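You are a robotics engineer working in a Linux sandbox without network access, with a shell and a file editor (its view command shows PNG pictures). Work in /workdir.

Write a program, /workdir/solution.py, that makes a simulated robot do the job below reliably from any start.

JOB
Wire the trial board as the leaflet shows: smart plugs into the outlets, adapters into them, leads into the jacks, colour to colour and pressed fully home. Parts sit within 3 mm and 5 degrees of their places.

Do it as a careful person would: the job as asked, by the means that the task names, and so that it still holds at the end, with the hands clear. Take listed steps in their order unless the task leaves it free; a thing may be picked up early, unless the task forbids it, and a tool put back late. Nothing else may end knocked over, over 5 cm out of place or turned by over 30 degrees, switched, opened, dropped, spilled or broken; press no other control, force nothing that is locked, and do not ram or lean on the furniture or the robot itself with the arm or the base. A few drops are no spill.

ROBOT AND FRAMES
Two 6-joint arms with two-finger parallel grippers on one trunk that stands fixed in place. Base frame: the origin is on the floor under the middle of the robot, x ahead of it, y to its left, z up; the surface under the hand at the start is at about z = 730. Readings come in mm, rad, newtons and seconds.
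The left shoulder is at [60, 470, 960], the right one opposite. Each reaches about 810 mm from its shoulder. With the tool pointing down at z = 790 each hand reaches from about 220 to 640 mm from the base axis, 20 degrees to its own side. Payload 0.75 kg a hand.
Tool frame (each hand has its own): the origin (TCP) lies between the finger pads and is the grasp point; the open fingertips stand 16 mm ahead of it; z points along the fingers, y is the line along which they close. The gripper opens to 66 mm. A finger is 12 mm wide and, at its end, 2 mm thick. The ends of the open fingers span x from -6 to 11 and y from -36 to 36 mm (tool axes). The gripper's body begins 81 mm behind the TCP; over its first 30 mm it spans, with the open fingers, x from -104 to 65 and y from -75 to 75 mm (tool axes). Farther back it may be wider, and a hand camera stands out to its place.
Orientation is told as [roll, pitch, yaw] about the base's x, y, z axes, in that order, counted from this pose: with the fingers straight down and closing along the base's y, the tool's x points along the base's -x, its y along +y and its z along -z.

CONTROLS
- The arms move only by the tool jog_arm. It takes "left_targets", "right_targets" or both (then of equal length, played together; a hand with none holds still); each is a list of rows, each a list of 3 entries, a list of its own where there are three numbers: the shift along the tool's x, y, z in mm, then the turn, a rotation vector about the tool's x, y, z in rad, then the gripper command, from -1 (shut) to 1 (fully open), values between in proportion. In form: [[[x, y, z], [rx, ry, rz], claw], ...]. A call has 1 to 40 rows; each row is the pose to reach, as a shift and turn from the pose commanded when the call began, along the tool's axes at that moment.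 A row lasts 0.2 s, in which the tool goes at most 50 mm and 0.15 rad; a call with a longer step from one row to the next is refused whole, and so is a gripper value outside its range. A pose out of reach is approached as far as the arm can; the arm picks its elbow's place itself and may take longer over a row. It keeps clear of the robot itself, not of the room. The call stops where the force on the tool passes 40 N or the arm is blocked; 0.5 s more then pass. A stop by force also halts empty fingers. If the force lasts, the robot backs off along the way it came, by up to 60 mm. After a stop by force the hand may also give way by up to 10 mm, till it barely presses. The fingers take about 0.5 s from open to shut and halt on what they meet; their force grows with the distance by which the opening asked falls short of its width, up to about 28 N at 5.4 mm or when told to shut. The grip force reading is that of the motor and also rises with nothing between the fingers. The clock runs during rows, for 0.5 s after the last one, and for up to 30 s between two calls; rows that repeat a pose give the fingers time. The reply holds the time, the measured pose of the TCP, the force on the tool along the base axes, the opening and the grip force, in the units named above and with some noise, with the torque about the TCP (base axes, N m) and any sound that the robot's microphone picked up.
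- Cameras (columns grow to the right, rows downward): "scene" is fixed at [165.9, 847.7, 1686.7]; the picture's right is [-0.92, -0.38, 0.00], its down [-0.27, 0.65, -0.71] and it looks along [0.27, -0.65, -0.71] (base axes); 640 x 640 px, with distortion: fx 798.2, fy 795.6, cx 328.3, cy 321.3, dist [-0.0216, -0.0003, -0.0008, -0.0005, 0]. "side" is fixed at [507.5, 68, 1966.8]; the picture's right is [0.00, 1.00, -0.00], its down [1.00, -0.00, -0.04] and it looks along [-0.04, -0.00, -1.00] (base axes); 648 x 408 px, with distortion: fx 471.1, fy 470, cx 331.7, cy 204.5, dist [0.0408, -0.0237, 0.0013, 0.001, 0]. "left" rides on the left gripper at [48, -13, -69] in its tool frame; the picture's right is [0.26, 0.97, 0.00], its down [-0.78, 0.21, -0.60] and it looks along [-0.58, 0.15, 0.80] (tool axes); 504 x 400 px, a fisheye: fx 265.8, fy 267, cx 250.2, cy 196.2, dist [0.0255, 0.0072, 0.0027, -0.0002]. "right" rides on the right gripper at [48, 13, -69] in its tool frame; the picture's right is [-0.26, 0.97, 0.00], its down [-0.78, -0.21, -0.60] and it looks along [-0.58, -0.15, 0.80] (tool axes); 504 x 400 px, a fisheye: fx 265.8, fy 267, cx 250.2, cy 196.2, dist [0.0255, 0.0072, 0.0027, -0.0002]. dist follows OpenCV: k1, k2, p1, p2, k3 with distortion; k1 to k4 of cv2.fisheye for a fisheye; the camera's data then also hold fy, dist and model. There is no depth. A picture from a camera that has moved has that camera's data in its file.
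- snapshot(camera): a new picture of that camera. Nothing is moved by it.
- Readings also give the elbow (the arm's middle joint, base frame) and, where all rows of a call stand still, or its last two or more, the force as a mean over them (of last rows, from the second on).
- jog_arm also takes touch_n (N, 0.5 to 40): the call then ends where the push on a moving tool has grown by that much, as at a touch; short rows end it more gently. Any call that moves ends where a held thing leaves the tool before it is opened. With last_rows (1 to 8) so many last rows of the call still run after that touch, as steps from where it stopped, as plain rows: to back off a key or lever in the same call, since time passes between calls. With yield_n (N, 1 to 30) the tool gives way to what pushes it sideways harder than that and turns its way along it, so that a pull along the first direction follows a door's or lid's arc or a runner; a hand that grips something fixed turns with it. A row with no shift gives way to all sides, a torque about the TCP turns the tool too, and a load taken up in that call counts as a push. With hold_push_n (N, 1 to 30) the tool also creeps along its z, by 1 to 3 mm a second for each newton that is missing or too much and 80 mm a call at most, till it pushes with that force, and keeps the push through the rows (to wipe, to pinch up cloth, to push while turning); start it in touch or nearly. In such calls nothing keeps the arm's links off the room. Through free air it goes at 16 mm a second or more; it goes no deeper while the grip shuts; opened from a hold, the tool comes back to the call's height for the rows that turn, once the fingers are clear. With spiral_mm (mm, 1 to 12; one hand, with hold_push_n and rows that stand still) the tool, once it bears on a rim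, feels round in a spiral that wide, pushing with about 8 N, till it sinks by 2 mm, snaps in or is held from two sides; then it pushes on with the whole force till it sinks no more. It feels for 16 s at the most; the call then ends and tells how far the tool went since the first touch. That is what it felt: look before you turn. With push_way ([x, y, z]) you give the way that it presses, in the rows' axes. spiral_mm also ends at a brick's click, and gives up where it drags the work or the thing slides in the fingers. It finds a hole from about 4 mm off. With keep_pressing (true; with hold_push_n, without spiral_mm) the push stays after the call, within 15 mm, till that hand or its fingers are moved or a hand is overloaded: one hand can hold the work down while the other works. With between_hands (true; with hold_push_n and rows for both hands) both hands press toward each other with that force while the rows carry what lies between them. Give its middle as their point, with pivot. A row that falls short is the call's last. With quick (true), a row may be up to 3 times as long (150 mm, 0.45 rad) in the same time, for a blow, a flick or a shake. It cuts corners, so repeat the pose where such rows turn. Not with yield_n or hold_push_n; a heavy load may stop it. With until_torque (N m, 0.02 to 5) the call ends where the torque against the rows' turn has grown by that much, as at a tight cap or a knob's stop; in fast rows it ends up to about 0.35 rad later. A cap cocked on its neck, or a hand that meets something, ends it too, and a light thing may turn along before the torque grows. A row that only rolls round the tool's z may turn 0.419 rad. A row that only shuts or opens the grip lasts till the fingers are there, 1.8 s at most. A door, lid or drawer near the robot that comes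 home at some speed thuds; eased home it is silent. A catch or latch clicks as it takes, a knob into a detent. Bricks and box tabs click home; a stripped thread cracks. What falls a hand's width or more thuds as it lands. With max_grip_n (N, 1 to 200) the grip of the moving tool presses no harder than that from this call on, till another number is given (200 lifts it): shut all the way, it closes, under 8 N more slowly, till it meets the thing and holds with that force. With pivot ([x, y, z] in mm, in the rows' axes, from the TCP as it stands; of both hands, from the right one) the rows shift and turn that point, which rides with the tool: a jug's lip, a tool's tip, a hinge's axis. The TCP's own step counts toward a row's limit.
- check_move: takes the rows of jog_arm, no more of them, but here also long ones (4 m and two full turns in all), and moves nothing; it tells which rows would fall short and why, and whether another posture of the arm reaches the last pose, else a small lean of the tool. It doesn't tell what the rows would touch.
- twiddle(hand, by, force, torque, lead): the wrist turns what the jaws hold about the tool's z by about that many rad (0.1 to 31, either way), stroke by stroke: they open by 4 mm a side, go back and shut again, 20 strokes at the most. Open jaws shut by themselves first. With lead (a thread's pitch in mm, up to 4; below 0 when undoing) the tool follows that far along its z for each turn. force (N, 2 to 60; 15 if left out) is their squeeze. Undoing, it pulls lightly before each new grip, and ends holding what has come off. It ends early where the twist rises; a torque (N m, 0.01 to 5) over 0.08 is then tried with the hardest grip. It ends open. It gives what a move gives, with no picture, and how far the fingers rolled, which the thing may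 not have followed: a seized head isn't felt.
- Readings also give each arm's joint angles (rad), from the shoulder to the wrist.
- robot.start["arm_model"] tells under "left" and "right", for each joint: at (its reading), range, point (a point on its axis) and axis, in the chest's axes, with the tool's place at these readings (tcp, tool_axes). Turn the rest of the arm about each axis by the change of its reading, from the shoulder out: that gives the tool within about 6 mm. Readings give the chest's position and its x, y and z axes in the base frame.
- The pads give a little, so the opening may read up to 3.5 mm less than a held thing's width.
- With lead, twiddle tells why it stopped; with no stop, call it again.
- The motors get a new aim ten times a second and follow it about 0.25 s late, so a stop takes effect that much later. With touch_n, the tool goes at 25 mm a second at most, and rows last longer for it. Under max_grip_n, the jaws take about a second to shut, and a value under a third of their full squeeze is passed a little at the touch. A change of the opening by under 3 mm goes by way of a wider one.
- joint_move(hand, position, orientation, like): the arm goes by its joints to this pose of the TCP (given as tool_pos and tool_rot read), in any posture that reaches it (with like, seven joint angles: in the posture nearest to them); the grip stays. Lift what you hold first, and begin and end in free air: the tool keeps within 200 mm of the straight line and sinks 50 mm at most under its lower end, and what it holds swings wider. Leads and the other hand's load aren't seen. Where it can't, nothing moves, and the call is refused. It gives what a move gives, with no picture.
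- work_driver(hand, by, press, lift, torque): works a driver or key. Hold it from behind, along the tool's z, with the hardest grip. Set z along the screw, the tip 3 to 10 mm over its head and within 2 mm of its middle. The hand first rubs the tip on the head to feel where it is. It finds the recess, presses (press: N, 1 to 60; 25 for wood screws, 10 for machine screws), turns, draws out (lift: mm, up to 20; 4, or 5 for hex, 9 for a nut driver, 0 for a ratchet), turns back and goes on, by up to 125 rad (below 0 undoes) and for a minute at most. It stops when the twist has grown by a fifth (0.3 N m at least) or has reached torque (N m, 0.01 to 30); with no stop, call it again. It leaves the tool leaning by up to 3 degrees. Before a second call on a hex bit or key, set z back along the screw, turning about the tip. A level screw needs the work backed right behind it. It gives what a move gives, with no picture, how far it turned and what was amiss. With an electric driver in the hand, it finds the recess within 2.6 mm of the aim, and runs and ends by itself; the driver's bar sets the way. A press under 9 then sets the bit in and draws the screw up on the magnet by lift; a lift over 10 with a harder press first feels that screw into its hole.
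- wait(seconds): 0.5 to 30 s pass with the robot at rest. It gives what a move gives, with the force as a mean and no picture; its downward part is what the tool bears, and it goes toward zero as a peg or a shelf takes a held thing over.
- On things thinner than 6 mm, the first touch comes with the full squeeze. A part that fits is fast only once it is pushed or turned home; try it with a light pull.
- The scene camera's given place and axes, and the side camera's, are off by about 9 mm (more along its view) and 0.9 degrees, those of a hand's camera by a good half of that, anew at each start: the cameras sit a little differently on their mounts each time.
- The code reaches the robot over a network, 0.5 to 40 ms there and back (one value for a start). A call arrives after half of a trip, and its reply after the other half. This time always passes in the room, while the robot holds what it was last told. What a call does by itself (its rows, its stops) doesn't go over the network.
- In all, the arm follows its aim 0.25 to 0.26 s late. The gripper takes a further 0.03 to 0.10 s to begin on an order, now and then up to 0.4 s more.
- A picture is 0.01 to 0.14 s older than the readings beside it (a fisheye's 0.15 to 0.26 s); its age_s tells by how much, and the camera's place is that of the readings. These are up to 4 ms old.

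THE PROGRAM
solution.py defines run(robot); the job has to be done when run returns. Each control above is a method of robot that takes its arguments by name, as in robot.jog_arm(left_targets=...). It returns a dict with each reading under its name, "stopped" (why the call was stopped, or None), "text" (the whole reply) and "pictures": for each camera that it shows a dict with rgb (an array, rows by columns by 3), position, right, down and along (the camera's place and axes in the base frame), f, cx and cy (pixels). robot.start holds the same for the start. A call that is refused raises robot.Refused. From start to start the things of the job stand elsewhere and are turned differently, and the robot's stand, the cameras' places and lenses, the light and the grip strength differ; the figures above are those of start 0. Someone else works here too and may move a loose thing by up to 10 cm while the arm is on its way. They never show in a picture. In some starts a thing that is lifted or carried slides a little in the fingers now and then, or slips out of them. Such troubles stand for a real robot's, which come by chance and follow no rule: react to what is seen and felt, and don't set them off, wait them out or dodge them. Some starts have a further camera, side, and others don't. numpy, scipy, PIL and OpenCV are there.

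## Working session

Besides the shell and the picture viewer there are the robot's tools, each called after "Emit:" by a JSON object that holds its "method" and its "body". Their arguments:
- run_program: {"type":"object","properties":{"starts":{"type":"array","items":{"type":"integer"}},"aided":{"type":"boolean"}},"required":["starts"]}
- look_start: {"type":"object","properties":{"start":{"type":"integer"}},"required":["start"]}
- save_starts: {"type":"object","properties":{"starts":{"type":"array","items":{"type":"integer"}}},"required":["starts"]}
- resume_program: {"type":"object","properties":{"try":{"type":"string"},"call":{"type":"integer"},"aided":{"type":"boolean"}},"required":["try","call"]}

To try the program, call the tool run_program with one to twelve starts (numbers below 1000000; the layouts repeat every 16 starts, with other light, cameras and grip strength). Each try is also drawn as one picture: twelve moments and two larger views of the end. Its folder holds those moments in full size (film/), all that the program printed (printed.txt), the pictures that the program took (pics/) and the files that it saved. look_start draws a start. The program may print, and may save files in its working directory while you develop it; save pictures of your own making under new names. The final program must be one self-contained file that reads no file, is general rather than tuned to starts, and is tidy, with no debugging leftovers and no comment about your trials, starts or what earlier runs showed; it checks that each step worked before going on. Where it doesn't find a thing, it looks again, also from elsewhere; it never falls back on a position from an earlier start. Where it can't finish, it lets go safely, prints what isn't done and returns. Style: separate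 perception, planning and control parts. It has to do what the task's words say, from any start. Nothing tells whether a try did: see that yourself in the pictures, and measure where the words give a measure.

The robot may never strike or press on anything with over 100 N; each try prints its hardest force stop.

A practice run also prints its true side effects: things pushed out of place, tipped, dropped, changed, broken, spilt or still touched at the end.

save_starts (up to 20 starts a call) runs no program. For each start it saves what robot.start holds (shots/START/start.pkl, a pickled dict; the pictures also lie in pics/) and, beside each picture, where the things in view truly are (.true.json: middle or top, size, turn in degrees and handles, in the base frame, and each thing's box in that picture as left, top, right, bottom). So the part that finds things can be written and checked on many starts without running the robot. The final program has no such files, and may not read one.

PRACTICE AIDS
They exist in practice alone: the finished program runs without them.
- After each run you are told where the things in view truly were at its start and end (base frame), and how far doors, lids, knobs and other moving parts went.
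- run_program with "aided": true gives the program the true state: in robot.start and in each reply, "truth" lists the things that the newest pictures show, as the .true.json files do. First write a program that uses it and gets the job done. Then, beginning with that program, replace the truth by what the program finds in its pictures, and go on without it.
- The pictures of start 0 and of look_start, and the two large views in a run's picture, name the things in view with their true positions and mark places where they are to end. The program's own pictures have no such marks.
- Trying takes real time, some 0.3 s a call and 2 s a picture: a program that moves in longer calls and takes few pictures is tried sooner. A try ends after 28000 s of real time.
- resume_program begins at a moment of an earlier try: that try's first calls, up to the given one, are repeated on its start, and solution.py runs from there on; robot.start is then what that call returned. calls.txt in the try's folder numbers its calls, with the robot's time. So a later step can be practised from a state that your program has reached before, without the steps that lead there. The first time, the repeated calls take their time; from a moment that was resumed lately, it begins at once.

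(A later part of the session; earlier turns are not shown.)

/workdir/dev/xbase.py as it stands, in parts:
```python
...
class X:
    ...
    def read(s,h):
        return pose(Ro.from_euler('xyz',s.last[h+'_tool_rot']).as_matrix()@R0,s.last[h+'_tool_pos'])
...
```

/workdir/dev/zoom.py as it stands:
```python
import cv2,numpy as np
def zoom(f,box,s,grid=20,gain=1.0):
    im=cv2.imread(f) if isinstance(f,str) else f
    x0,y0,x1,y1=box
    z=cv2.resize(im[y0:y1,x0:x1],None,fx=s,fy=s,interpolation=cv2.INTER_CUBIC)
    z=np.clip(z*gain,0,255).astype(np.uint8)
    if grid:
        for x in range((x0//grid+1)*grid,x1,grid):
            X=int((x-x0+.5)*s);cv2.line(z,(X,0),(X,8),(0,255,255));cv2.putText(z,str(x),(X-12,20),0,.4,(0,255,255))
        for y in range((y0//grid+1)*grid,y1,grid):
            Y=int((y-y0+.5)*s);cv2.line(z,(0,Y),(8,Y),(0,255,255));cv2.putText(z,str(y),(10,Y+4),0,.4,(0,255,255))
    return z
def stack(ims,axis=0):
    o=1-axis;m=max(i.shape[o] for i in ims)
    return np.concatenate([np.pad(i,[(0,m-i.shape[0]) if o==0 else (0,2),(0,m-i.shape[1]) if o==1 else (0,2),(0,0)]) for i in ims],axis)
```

```bash
cd /workdir; cat dev/lib.py dev/geom.py dev/refine.py dev/rec.py dev/c1.py
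```

```text
import sys,pickle,glob,json,time,os
np=__import__('numpy');np.set_printoptions(precision=2,suppress=True,linewidth=170)
for f in sorted(glob.glob('/workdir/src/*.py')): exec(compile(open(f).read(),f,'exec'))
exec(open('/workdir/dev/zoom.py').read())
def overlay(pic,items,s=2,box=None):
    """items: (outline, view)"""
    im=cv2.cvtColor(np.ascontiguousarray(pic['rgb']),cv2.COLOR_RGB2BGR)
    box=box or (0,0,im.shape[1],im.shape[0])
    z=zoom(im,box,s,grid=0)
    for o,view in items:
        if not len(o): continue
        o.search(view,4);g,t=o.match(np.zeros(len(o)),1.5)
        for p,tt in zip(o.origin,t):
            q=(p-box[:2]+.5)*s-.5
            cv2.circle(z,(int(round(q[0]*8)),int(round(q[1]*8))),8,(0,255,255) if tt>.25 else (255,0,255),-1,cv2.LINE_AA,3)
    return z
class NS(dict):
    __getattr__=dict.__getitem__
GB=NS(pitch=65,oz=38.4,sl=6.35,sw=2.0,s0=4.0,s1=5.0,bz=10.5,lx0=-46.1,lx1=-37.3,ly=23.9,jx=-3.9,jy=-174.3,jp=50,jz=40.4,jw=15.6,jh=15.6,jd=13,hr=3.2,hz=0,bx1=54.3,by0=-249.4,by1=-101.8,btz=58.6,ox=34.3,oy=30,orad=3,wx0=-49.4,wx1=56,wy0=-264.2,wy1=107.6,px=34.6,py=95.9,pz=17.9)
def slots(G,x,y,z):
    return [decal(span(x,G.s0),span(y-G.sl,G.sw),z,'hole'),decal(span(x,G.s1),span(y+G.sl,G.sw),z,'hole')]
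def mk_board(G):
    S=[block((G.wx0,G.wx1),(G.wy0,G.wy1),(0,G.bz),'wood'),block(span(0,G.px),span(0,G.py),(G.bz,G.pz),'slate',3,rims=(0,)),
       block((G.jx+G.jd,G.bx1),(G.by0,G.by1),(G.bz,G.btz),'grey',rims=(1,))]
    for c,k in zip(('blue','red','green'),(-1,0,1)):
        y=k*G.pitch
        S+=[block(span(0,G.ox),span(y,G.oy),(G.pz,G.oz),'white',G.orad,rims=(1,)),decal((G.lx0,G.lx1),span(y,G.ly),G.bz,c)]+slots(G,0,y,G.oz)
    for c,k in zip(('red','green','blue'),(-1,0,1)):
        y=G.jy+k*G.jp
        S+=[block((G.jx,G.jx+G.jd),span(y,G.jw),span(G.jz,G.jh),c),loft(circle(G.jx+.1,y,G.jz+G.hz,G.hr),circle(G.jx-.05,y,G.jz+G.hz,G.hr),'hole',(1,),False,True)]
    return Shape(S,2.5)
# parts: origin at the root of the blades, x away from the robot
GS=NS(x0=-36,x1=26,w=18,h=36,z0=2.5,z1=31,r=5,sx=0,sl=6.35,sw=2,s0=4,s1=5,bx0=-31,bx1=-23,bw=9)
def blades():
    return [block(span(0,3.2),span(y,.75),(-16,0),'metal',rims=(),sides=False) for y in (-6.35,6.35)]
def mk_smart(G,c):
    xs=(G.x0,G.x1);ys=span(0,G.w)
    return Shape([block(xs,ys,(0,G.z0),'white',G.r,rims=(0,)),block(xs,ys,(G.z0,G.z1),c,G.r),block(xs,ys,(G.z1,G.h),'white',G.r,rims=(1,)),decal((G.bx0,G.bx1),span(0,G.bw),G.h,'button',2)]+slots(G,G.sx,0,G.h)+blades(),1.5)
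GA=NS(x0=-35,x1=18,w=15.3,h=32,z0=2.5,z1=27,r=4,lx0=-30,lx1=6,lw=12,cz=20,cl=12,cr0=3.5,cr1=2.3)
def mk_adapter(G,c):
    xs=(G.x0,G.x1);ys=span(0,G.w)
    return Shape([block(xs,ys,(0,G.z0),'black',G.r,rims=(0,)),block(xs,ys,(G.z0,G.z1),c,G.r),block(xs,ys,(G.z1,G.h),'black',G.r,rims=(1,)),decal((G.lx0,G.lx1),span(0,G.lw),G.h,c),
      loft(circle(G.x0,0,G.cz,G.cr0),circle(G.x0-G.cl,0,G.cz,G.cr1),'black',(0,))]+blades(),1.5)
# barrel: origin at the shoulder, tip along +x
GP=NS(l=28,w=6.4,cl=10,cr0=4,cr1=2.5,tl=10,tr=2.75)
def mk_barrel(G,c):
    return Shape([block((-G.l,0),span(0,G.w),span(0,G.w),c),loft(circle(-G.l,0,0,G.cr0),circle(-G.l-G.cl,0,0,G.cr1),c,(1,)),loft(circle(0,0,0,G.tr),circle(G.tl,0,0,G.tr),'metal',(),False)],1.2)
GF=NS(tnx=4.5,tfx=-4.5,tz=16,ty=0,tt=1,jx=15.7,jz=-37,jiy=4.7,joy=21.7,fx=-29.5,fz=-51.4,fy=6.2,hx=16,hz=-48,hr=9.5,hy0=5.5,hy1=24)
def mk_finger(G,sg):
    m=np.array([1,sg,1.])
    tn,tf,no,fo=[np.array(p)*m for p in ((G.tnx,G.ty,G.tz),(G.tfx,G.ty,G.tz),(G.tnx,G.ty+G.tt,G.tz),(G.tfx,G.ty+G.tt,G.tz))]
    ji,jo,fb,fbo=[np.array(p)*m for p in ((G.jx,G.jiy,G.jz),(G.jx,G.joy,G.jz),(G.fx,G.fy,G.fz),(G.fx,24,G.fz))]
    base=[np.array((x,y,-57))*m for x in (-28,15.6) for y in (6.6,24.3)]
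    a=np.arange(12)*np.pi/6
    ring=lambda y:np.column_stack([G.hx+G.hr*np.cos(a),np.full(12,y*sg),G.hz+G.hr*np.sin(a)])
    return Shape([Solid([tn,tf,no,fo,ji,jo,fb,fbo]+base,'finger',[(tn,tf),(tf,tf+.8*(fb-tf)),(no,no+.9*(jo-no))]),loft(ring(G.hy0),ring(G.hy1),'finger',(),False),block((-24,15.6),sorted((6.6*sg,24.5*sg)),(-81,-57),'finger',rims=(),sides=False)],1.0)
def refine(G,maker,views,fixed=(),iters=4,sig=2.0,bias=False,stats=None,quiet=False):
    """views: dicts with ph, C (camera), T (body pose), others, cov, arg"""
    keys=[k for k in G if k not in fixed];G0=dict(G)
    for it in range(iters):
        H=np.eye(len(keys))/sig**2;b=np.array([G0[k]-G[k] for k in keys])/sig**2;cache={};rs=[];qs=[];bs=[]
        for v in views:
            a=v.get('arg',())
            if a not in cache:
                S=maker(G,*a);dP=[]
                for k in keys:
                    for e in (1e-3,-1e-3):
                        S2=maker(NS({**G,k:G[k]+e}),*a)
                        if len(S2.edge_points)==len(S.edge_points):break
                    dP.append((S2.edge_points-S.edge_points)/e)
                cache[a]=S,np.array(dP)
            S,dP=cache[a]
            f=Fit(v['ph'],v['C'],[(S,v.get('T0',v['T']))]+v['others'],0,v['cov'],v['T'],reaches=(4,3));v['T']=f.pose;v['q']=f.quality;o=f.outline;v['fit']=f
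            if len(o)<10 or f.quality<.45: continue
            m,J=o.linearise(inv(v['C'])@f.pose);g,t=o.match(m,1.5 if it<2 else 1.);W=o.weight*t/.64
            JG=np.einsum('knj,nj->nk',dP[:,o.sample_index],J[:,:3])
            P=np.linalg.inv(v['cov']);pr=P@pose_twist(inv(v.get('T0',v['T']))@v['T'])
            if bias:
                p=o.origin+(m+g)[:,None]*o.normal
                la,lb=[v['ph'].sample((p+s*2*o.normal)[:,None])[:,0].mean(1) for s in(-1,1)]
                J=np.c_[J,(lb-la)/(la+lb+.05)];P=np.pad(P,(0,1));P[6,6]=1;pr=np.r_[pr,0]
            A=np.linalg.inv(J.T@(W[:,None]*J)+P);Bm=J.T@(W[:,None]*JG)
            H+=JG.T@(W[:,None]*JG)-Bm.T@A@Bm;b+=JG.T@(W*g)-Bm.T@A@(J.T@(W*g)-pr)
            sol=A@(J.T@(W*g)-pr);bs.append(sol[-1]);v['beta']=sol[-1]
            rs.append(np.sqrt((W*(g-J@sol)**2).sum()/W.sum()));qs.append(f.quality)
            if stats is not None and it==iters-1 and v['ph'].grey.max()<215:
                for side,s in enumerate((-1,1)):
                    c=v['ph'].sample((o.origin+(m+s*2.3)[:,None]*o.normal)[:,None])[:,0]
                    stats.append(np.c_[o.materials[side],o.upward[side],c])
        d=np.linalg.solve(H,b)
        for k,x in zip(keys,d):G[k]=round(float(G[k]+x),3)
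        print(it,'n',len(rs),'rms',round(np.mean(rs),3),'q',round(np.mean(qs),3),'step',np.abs(d).max().round(2), np.percentile(bs,[5,50,95]) if bias else '')
    print('NS('+','.join(f'{k}={v:.2f}' for k,v in G.items())+')')
def show_stats(stats):
    A=np.concatenate(stats)
    for m,name in enumerate(MATERIALS):
        for lab,sel in (('up',A[:,1]>.8),('side',abs(A[:,1])<.3)):
            c=A[(A[:,0]==m)&sel,2:]
            if len(c)>30:
                F=look_features(c);print(f'{name:7}{lab:5}',len(c),np.median(c,0),'feat',np.median(F,0),'sd',(np.percentile(F,84,0)-np.percentile(F,16,0))/2)
import pickle as _pickle, time as _time
class Recorder:
    def __init__(s,robot):
        s._r=robot;s.start=robot.start;s.Refused=robot.Refused;s.log=[];s.tag='';s.probe=lambda:None
    def __getattr__(s,name):
        f=getattr(s._r,name)
        def g(**kw):
            r=f(**kw);s.log.append(dict(name=name,tag=s.tag,kw=kw,reply=dict(r)));return r
        return g
    def note(s,**kw): s.log.append(dict(name='note',tag=s.tag,**kw))
    def save(s): _pickle.dump(dict(start=dict(s.start),log=s.log),open('log.pkl','wb'))
def toolT(p,pitch=0,yaw=0,roll=0):
    return pose(rot_exp(EZ*yaw*DEG)@rot_exp(-EY*pitch*DEG)@rot_exp(EX*roll*DEG)@TOOL_DOWN,p)
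# fit fingers (hand-eye) and board in all exploration pictures
exec(open('dev/lib.py').read());exec(open('dev/geom.py').read())
board=mk_board(GB);F=[mk_finger(GF,s) for s in (1,-1)]
def fingers(gap):
    return Shape([Solid(apply(shift(y=sg*gap/2),so.corners),'finger',[(a+EY*sg*gap/2,b+EY*sg*gap/2) for a,b in so.lines]) for sg,f in zip((1,-1),F) for so in f.solids],1.0)
if __name__=='__main__':
  D=[];B=shift(494,38,730);FO=fingers(66)
  for run in ['runs/003_start0']+sorted(glob.glob('runs/005*')):
    L=pickle.load(open(run+'/log.pkl','rb'));s=L['start']
    for h in('right','left'):
        X0=inv(read_tool_pose(s,h))@told_camera_pose(s['pictures'][h])
        P=[];last=s
        for e in L['log']:
            if e['name']=='note':continue
            if e['name']!='snapshot': last=e['reply']
            elif e['kw']['camera']==h and last[h+'_finger_gap']>60: P.append((e['reply']['pictures'][h],last))
        f=Fit(Photo(P[0][0]),np.eye(4),[(FO,inv(X0))],0,carry_spread(spread(6,.6),np.eye(4),inv(X0)),reaches=(30,15,6,3));X=inv(f.pose)
        print(run,h,'hand-eye',X[:3,3],rot_log(X0[:3,:3].T@X[:3,:3])/DEG,round(f.quality,2))
        out=[]
        for pic,r in P:
            ph=Photo(pic);Tr=told_camera_pose(pic)@inv(X0);C=Tr@X
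            ph.hide(C,[(FO,Tr)])
            cov=carry_spread(spread(14,2.5),Tr,B)
            if support(ph,C,board,B[None])[1][0]<5000: continue
            t=time.time();g=coarse_fit(ph,C,board,B,cov);t=time.time()-t
            f=Fit(ph,C,[(board,B),(FO,Tr)],0,cov,g)
            out.append(f'{f.quality:.2f}')
            D.append(dict(run=run,hand=h,pic=pic,reply=last,X=X,X0=X0,read=Tr,C=B@inv(f.pose)@C,q=f.quality,n=f.count,angles=r[h+'_joint angles'],start={k:v for k,v in s.items() if k!='pictures'}))
        print('   ',' '.join(out),round(t,2))
  for d in D: d.pop('reply')
  pickle.dump(D,open('dev/boardviews.pkl','wb'))
```

```bash
cd /workdir; cat dev/e1.py dev/e3.py dev/c3.py dev/zoom.py dev/mont.py; ls runs/003_start0 runs/003_start0/pics | head -80; ls shots/0 shots/0/pics; cat shots/0/pics/000_scene.true.json | head -c 3000
```

```text
def run(robot):
    print(os.getcwd(), os.listdir('.'))
    x=X(robot)
    try:
        h='right'
        r=x.go(h,toolT([380,-120,900]),tag='b0');print(r['text']);r=x.snap(h,'b0');print(r['text'],r.keys())
        for i,(p,pi,ya) in enumerate([([470,-130,830],0,0),([450,-130,790],20,0),([480,-30,830],20,0),([450,20,810],35,20),([480,-60,850],10,50),([520,-150,860],-10,90),([440,-220,820],20,40)]):
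            x.go(h,toolT(p,pi,ya),tag=f'b{i+1}');x.snap(h,f'b{i+1}')
        x.go(h,toolT([500,-280,880],20,-17))
        for i,(p,pi,ya) in enumerate([([590,-280,840],20,-17),([600,-280,810],40,-17),([600,-330,830],20,20)]):
            x.go(h,toolT(p,pi,ya),tag=f's{i}');x.snap(h,f's{i}')
        x.go(h,toolT([330,-330,900],-20,0))
        for c in (1,.5,0,-.5,-1):
            x.go(h,toolT([330,-330,900],-20,0),claw=c,hold=4);x.snap(h,f'f{c}')
        h='left'
        x.go(h,toolT([380,300,950],0,0))
        for i,(p,pi,ya) in enumerate([([360,300,800],0,-12),([361,299,770],0,-90),([560,250,850],20,-12),([600,245,810],40,-12),([620,240,830],15,-40),([480,100,840],10,0),([480,50,830],20,-40)]):
            x.go(h,toolT(p,pi,ya),tag=f'l{i}');x.snap(h,f'l{i}')
            if i==3: x.snap('scene','l3')
        x.snap('scene','end')
    finally:
        x.save()
def run(robot):
    np.set_printoptions(precision=1,suppress=True,linewidth=170)
    robot=Recorder(robot)
    try:
        A={h:Arm(robot,h) for h in('left','right')}
        def go(h,T,snap=True,settle=False):
            a=A[h];q0=a.angles.copy()
            try: a.move([T])
            except Trouble as e: print(e,a.text[-200:]);a.rebase();return
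            robot.note(hand=h,cmd=a.command,read=a.pose,goal=T,q0=q0,q=a.angles)
            s=f'{h[0]} {T[:3,3]} err {a.pose[:3,3]-T[:3,3]} {separation(a.pose,T)[1]/DEG:.1f}'
            if settle:
                for i in range(3):
                    q0=a.angles.copy();a.move([T]);s+=f' {a.pose[:3,3]-T[:3,3]}'
                    robot.note(hand=h,cmd=a.command,read=a.pose,goal=T,q0=q0,q=a.angles)
            print(s)
            if snap: robot.snapshot(camera=h)
        for h in A: A[h].rebase()
        go('left',toolT([330,520,980]),False);go('right',toolT([330,-400,950],-20))
        for c in (0,1): A['right'].grip(c);robot.snapshot(camera='right')
        robot.snapshot(camera='scene');robot.snapshot(camera='side')
        for i,v in enumerate([([420,-100,960],0,0),([400,-130,850],0,0),([450,-130,815],15,0),([450,-30,830],25,0),([480,20,850],45,0),([480,-60,860],5,50),([500,-150,880],-10,90),([450,-220,840],20,40),([400,-20,870],0,-30),([520,-60,900],25,0,15),([380,-100,880],-15,0,-15),([470,-200,980],20,20)]):
            go('right',toolT(*v),settle=i in(2,3))
        go('right',toolT([330,-400,950],0),False)
        go('left',toolT([330,300,950],-20))
        for i,v in enumerate([([400,100,960],0,0),([470,100,850],0,0),([480,90,830],20,0),([480,30,830],20,0),([480,-30,860],42,0),([420,150,850],10,-50),([400,30,860],-10,-90),([520,120,900],20,30),([420,0,900],20,0,-20),([560,60,870],45,-20),([400,260,830],0,0),([400,260,820],0,-120),([600,250,860],30,0)]):
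            go('left',toolT(*v),settle=i in(2,4))
    finally:
        robot.save()
exec(open('dev/lib.py').read())
from scipy.optimize import least_squares
D=pickle.load(open('dev/boardviews2.pkl','rb'));B=shift(494,38,730)
for d in D:
    d['X']=shift(3.7,0,2)@d['X'];d['T']=d['C']@inv(d['X']);d['K']=Linkage(d['start'],d['hand']);d['qa']=d['K'].solve(d['read'],np.array(d['angles'])[d['K'].joints])
    T,P,A=d['K'].chain(d['qa'])
    # gravity torque proxies
    ms=[(1,(P[1]+P[2])/2,.8),(2,(P[2]+P[4])/2,.8),(5,P[4]+.4*(T[:3,3]-P[4]),.9)]
    d['g']=np.array([sum(np.cross(c-P[j],-EZ*m*9.81)@A[j]/1000 for l,c,m in ms if l>=j) for j in range(6)])
if len(sys.argv)>1:
  for d in D:
    if d['run'].endswith(sys.argv[1]): print(d['hand'][0],d['read'][:3,3].round(),'dp',(d['T'][:3,3]-d['read'][:3,3]).round(1),'dr',(rot_log(d['T'][:3,:3]@d['read'][:3,:3].T)/DEG).round(1),'tool',(rot_log(d['read'][:3,:3].T@d['T'][:3,:3])/DEG).round(1),d['g'].round(1))
def fit(run,use):
    V=[d for d in D if d['run']==run];n=6+6+6+6+1
    def res(x,show=False):
        Bt=B@twist_pose(np.r_[x[0],x[1],0,0,0,x[2]]);r=[x[:3]/[50,50,.2]];E=[]
        for i,h in enumerate(('left','right')):
            p=x[3+n*i:][:n];r.append(p/np.r_[[.05]*6,[.01]*6,[3]*3,[.03]*3,[5]*3,[.02]*3,.02]/np.repeat([max(u,1e-4) for u in use],[6,6,6,6,1]))
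            for d in V:
                if d['hand']!=h:continue
                T=twist_pose(p[18:24])@d['K'].forward(d['qa']+p[:6]+p[6:12]*d['g'])@twist_pose(p[12:18])
                M=inv(B)@d['T'];M[:3,3]*=1+p[24];M=Bt@M
                e=np.r_[M[:3,3]-T[:3,3],rot_log(M[:3,:3]@T[:3,:3].T)/DEG];E.append(e);r.append(e/[1,1,1,.3,.3,.3])
        return np.array(E) if show else np.concatenate(r)
    s=least_squares(res,np.zeros(3+2*n),x_scale='jac',max_nfev=12);return s.x,res(s.x,True),n
for run in sorted({d['run'] for d in D})[1:]:
    for use in ((1,0,0,0,0),(1,1,0,0,0),(1,1,1,0,0),(1,1,1,1,1)):
        x,E,n=fit(run,use);print(run[-7:],use,'rms',E.std(0),'board',x[:2],(x[2]/DEG).round(1))
        if use==(1,1,1,0,0):
            for i in (0,1):p=x[3+n*i:][:n];print('      off',(p[:6]/DEG).round(1),'compl',(p[6:12]*1000).round(1),'tool',p[12:15].round(1),(p[15:18]/DEG).round(1))
    print('   scale',x[3+24],x[3+n+24])
import cv2,numpy as np
def zoom(f,box,s,grid=20,gain=1.0):
    im=cv2.imread(f) if isinstance(f,str) else f
    x0,y0,x1,y1=box
    z=cv2.resize(im[y0:y1,x0:x1],None,fx=s,fy=s,interpolation=cv2.INTER_CUBIC)
    z=np.clip(z*gain,0,255).astype(np.uint8)
    if grid:
        for x in range((x0//grid+1)*grid,x1,grid):
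            X=int((x-x0+.5)*s);cv2.line(z,(X,0),(X,8),(0,255,255));cv2.putText(z,str(x),(X-12,20),0,.4,(0,255,255))
        for y in range((y0//grid+1)*grid,y1,grid):
            Y=int((y-y0+.5)*s);cv2.line(z,(0,Y),(8,Y),(0,255,255));cv2.putText(z,str(y),(10,Y+4),0,.4,(0,255,255))
    return z
def stack(ims,axis=0):
    o=1-axis;m=max(i.shape[o] for i in ims)
    return np.concatenate([np.pad(i,[(0,m-i.shape[0]) if o==0 else (0,2),(0,m-i.shape[1]) if o==1 else (0,2),(0,0)]) for i in ims],axis)
import sys,glob
from PIL import Image,ImageDraw
def mont(files,out,cols=4,size=None,crop=None):
    ims=[Image.open(f).convert('RGB') for f in files]
    if crop: ims=[i.crop(crop) for i in ims]
    size=size or ims[0].size
    W=Image.new('RGB',(size[0]*cols,size[1]*((len(ims)+cols-1)//cols)))
    for k,(i,f) in enumerate(zip(ims,files)):
        i=i.resize(size,Image.LANCZOS);ImageDraw.Draw(i).text((20,4),f.split('/')[-1][:-4],fill=(255,255,0))
        W.paste(i,((k%cols)*size[0],(k//cols)*size[1]))
    W.save(out)
if __name__=='__main__':
    mont(sys.argv[3:],sys.argv[1],int(sys.argv[2]))
runs/003_start0:
calls.txt
film
film.png
log.pkl
pics
printed.txt
solution.py

runs/003_start0/pics:
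000_left.json
000_left.png
000_right.json
000_right.png
000_scene.json
000_scene.png
000_side.json
000_side.png
002_right.json
002_right.png
004_right.json
004_right.png
006_right.json
006_right.png
009_right.json
009_right.png
011_right.json
011_right.png
013_right.json
013_right.png
016_right.json
016_right.png
018_right.json
018_right.png
022_right.json
022_right.png
024_right.json
024_right.png
026_right.json
026_right.png
030_right.json
030_right.png
032_right.json
032_right.png
034_right.json
034_right.png
037_right.json
037_right.png
039_right.json
039_right.png
043_left.json
043_left.png
046_left.json
046_left.png
048_left.json
048_left.png
050_left.json
050_left.png
051_scene.json
051_scene.png
053_left.json
053_left.png
055_left.json
055_left.png
058_left.json
058_left.png
059_scene.json
059_scene.png
shots/0:
pics
start.pkl

shots/0/pics:
000_left.json
000_left.png
000_left.true.json
000_right.json
000_right.png
000_right.true.json
000_scene.json
000_scene.png
000_scene.true.json
000_side.json
000_side.png
000_side.true.json
{"time_s": 0.0, "things": [{"name": "green smart plug", "centre": [631.0, -290.0, 762.0], "size": [36.0, 62.0, 52.0], "yaw": -107.0, "tilt": 0, "foot_top_z": [735.0, 788.0], "box": [303, 198, 338, 234]}, {"name": "red smart plug", "centre": [611.0, -357.0, 762.0], "size": [36.0, 62.0, 52.0], "yaw": -107.0, "tilt": 0, "foot_top_z": [735.0, 788.0], "box": [326, 183, 361, 217]}, {"name": "blue smart plug", "centre": [651.0, -223.0, 762.0], "size": [36.0, 62.0, 52.0], "yaw": -107.0, "tilt": 0, "foot_top_z": [735.0, 788.0], "box": [278, 216, 315, 252]}, {"name": "green adapter", "centre": [656.0, 321.0, 760.0], "size": [31.0, 65.0, 48.0], "yaw": -102.0, "tilt": 0, "foot_top_z": [735.0, 784.0], "box": [114, 433, 160, 477]}, {"name": "red adapter",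 "centre": [637.0, 238.0, 760.0], "size": [31.0, 65.0, 48.0], "yaw": -102.0, "tilt": 0, "foot_top_z": [735.0, 784.0], "box": [157, 396, 199, 437]}, {"name": "blue adapter", "centre": [619.0, 155.0, 760.0], "size": [31.0, 65.0, 48.0], "yaw": -102.0, "tilt": 0, "foot_top_z": [735.0, 784.0], "box": [195, 361, 235, 400]}, {"name": "green barrel plug", "centre": [379.0, 382.0, 736.0], "size": [13.0, 13.0, 48.0], "yaw": -102.0, "tilt": 90, "foot_top_z": [730.0, 743.0], "box": [288, 561, 320, 583]}, {"name": "red barrel plug", "centre": [361.0, 299.0, 736.0], "size": [13.0, 13.0, 48.0], "yaw": -102.0, "tilt": 90, "foot_top_z": [730.0, 743.0], "box": [325, 515, 356, 534]}, {"name": "blue barrel plug", "centre": [343.0, 216.0, 736.0], "size": [13.0, 13.0, 48.0], "yaw": -102.0, "tilt": 90, "foot_top_z": [730.0, 743.0], "box": [358, 471, 388, 491]}, {"name": "blue adapter lead", "centre": [474.0, 187.0, 735.0], "corners": [[366.0, 211.0, 736.0], [588.0, 162.0, 771.0], [588.0, 162.0, 771.0], [366.0, 211.0, 736.0]], "top_z": 771.0, "box": [233, 389, 359, 475]}]}
```

View /workdir/start0/pics/000_scene.png

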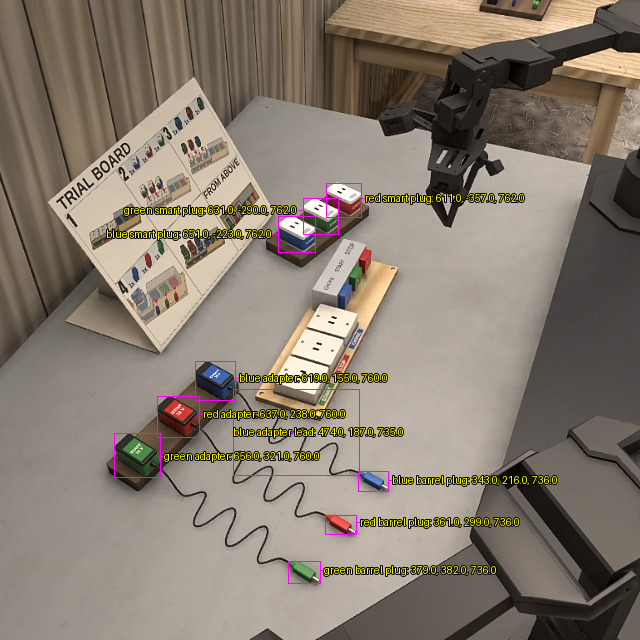

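```bash
cd /workdir; python3 dev/mont.py v/m.png 3 runs/003_start0/pics/{022,024,026}_right.png runs/003_start0/pics/{046,048,050,053,055,058}_left.png; ls v | head -50
```

```text
a.png
all_left.png
all_right.png
all_scene.png
all_side.png
b.png
m.png
```

View /workdir/v/m.png

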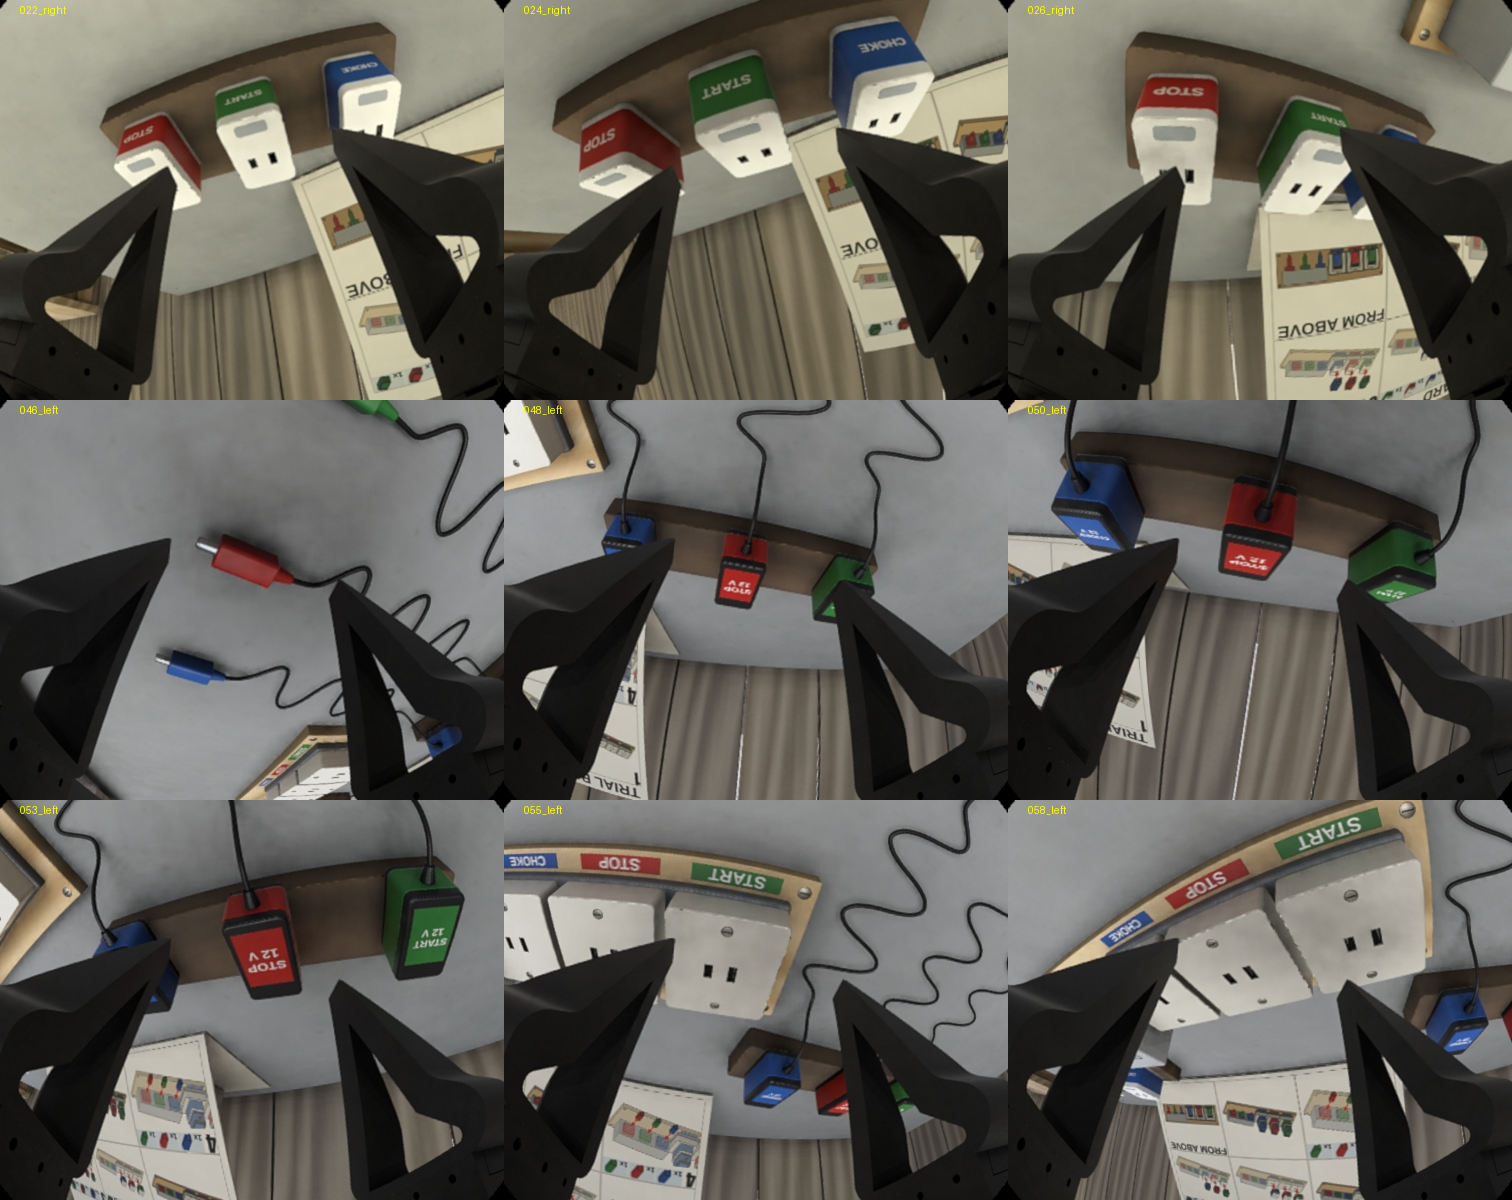

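```bash
cd /workdir; cat > /tmp/z.py <<'E'
exec(open('dev/zoom.py').read())
P='runs/003_start0/pics/'
a=stack([zoom(P+'026_right.png',(115,60,345,225),3,0),zoom(P+'024_right.png',(170,10,440,190),3,0)],1)
b=stack([zoom(P+'053_left.png',(205,60,320,210),4,0,1.5),zoom(P+'050_left.png',(195,60,305,190),4,0,1.5),zoom(P+'046_left.png',(190,120,310,200),5,0,1.2)],1)
cv2.imwrite('v/a.png',stack([a,b]))
E
python3 /tmp/z.py
```

```text
(no output)
```

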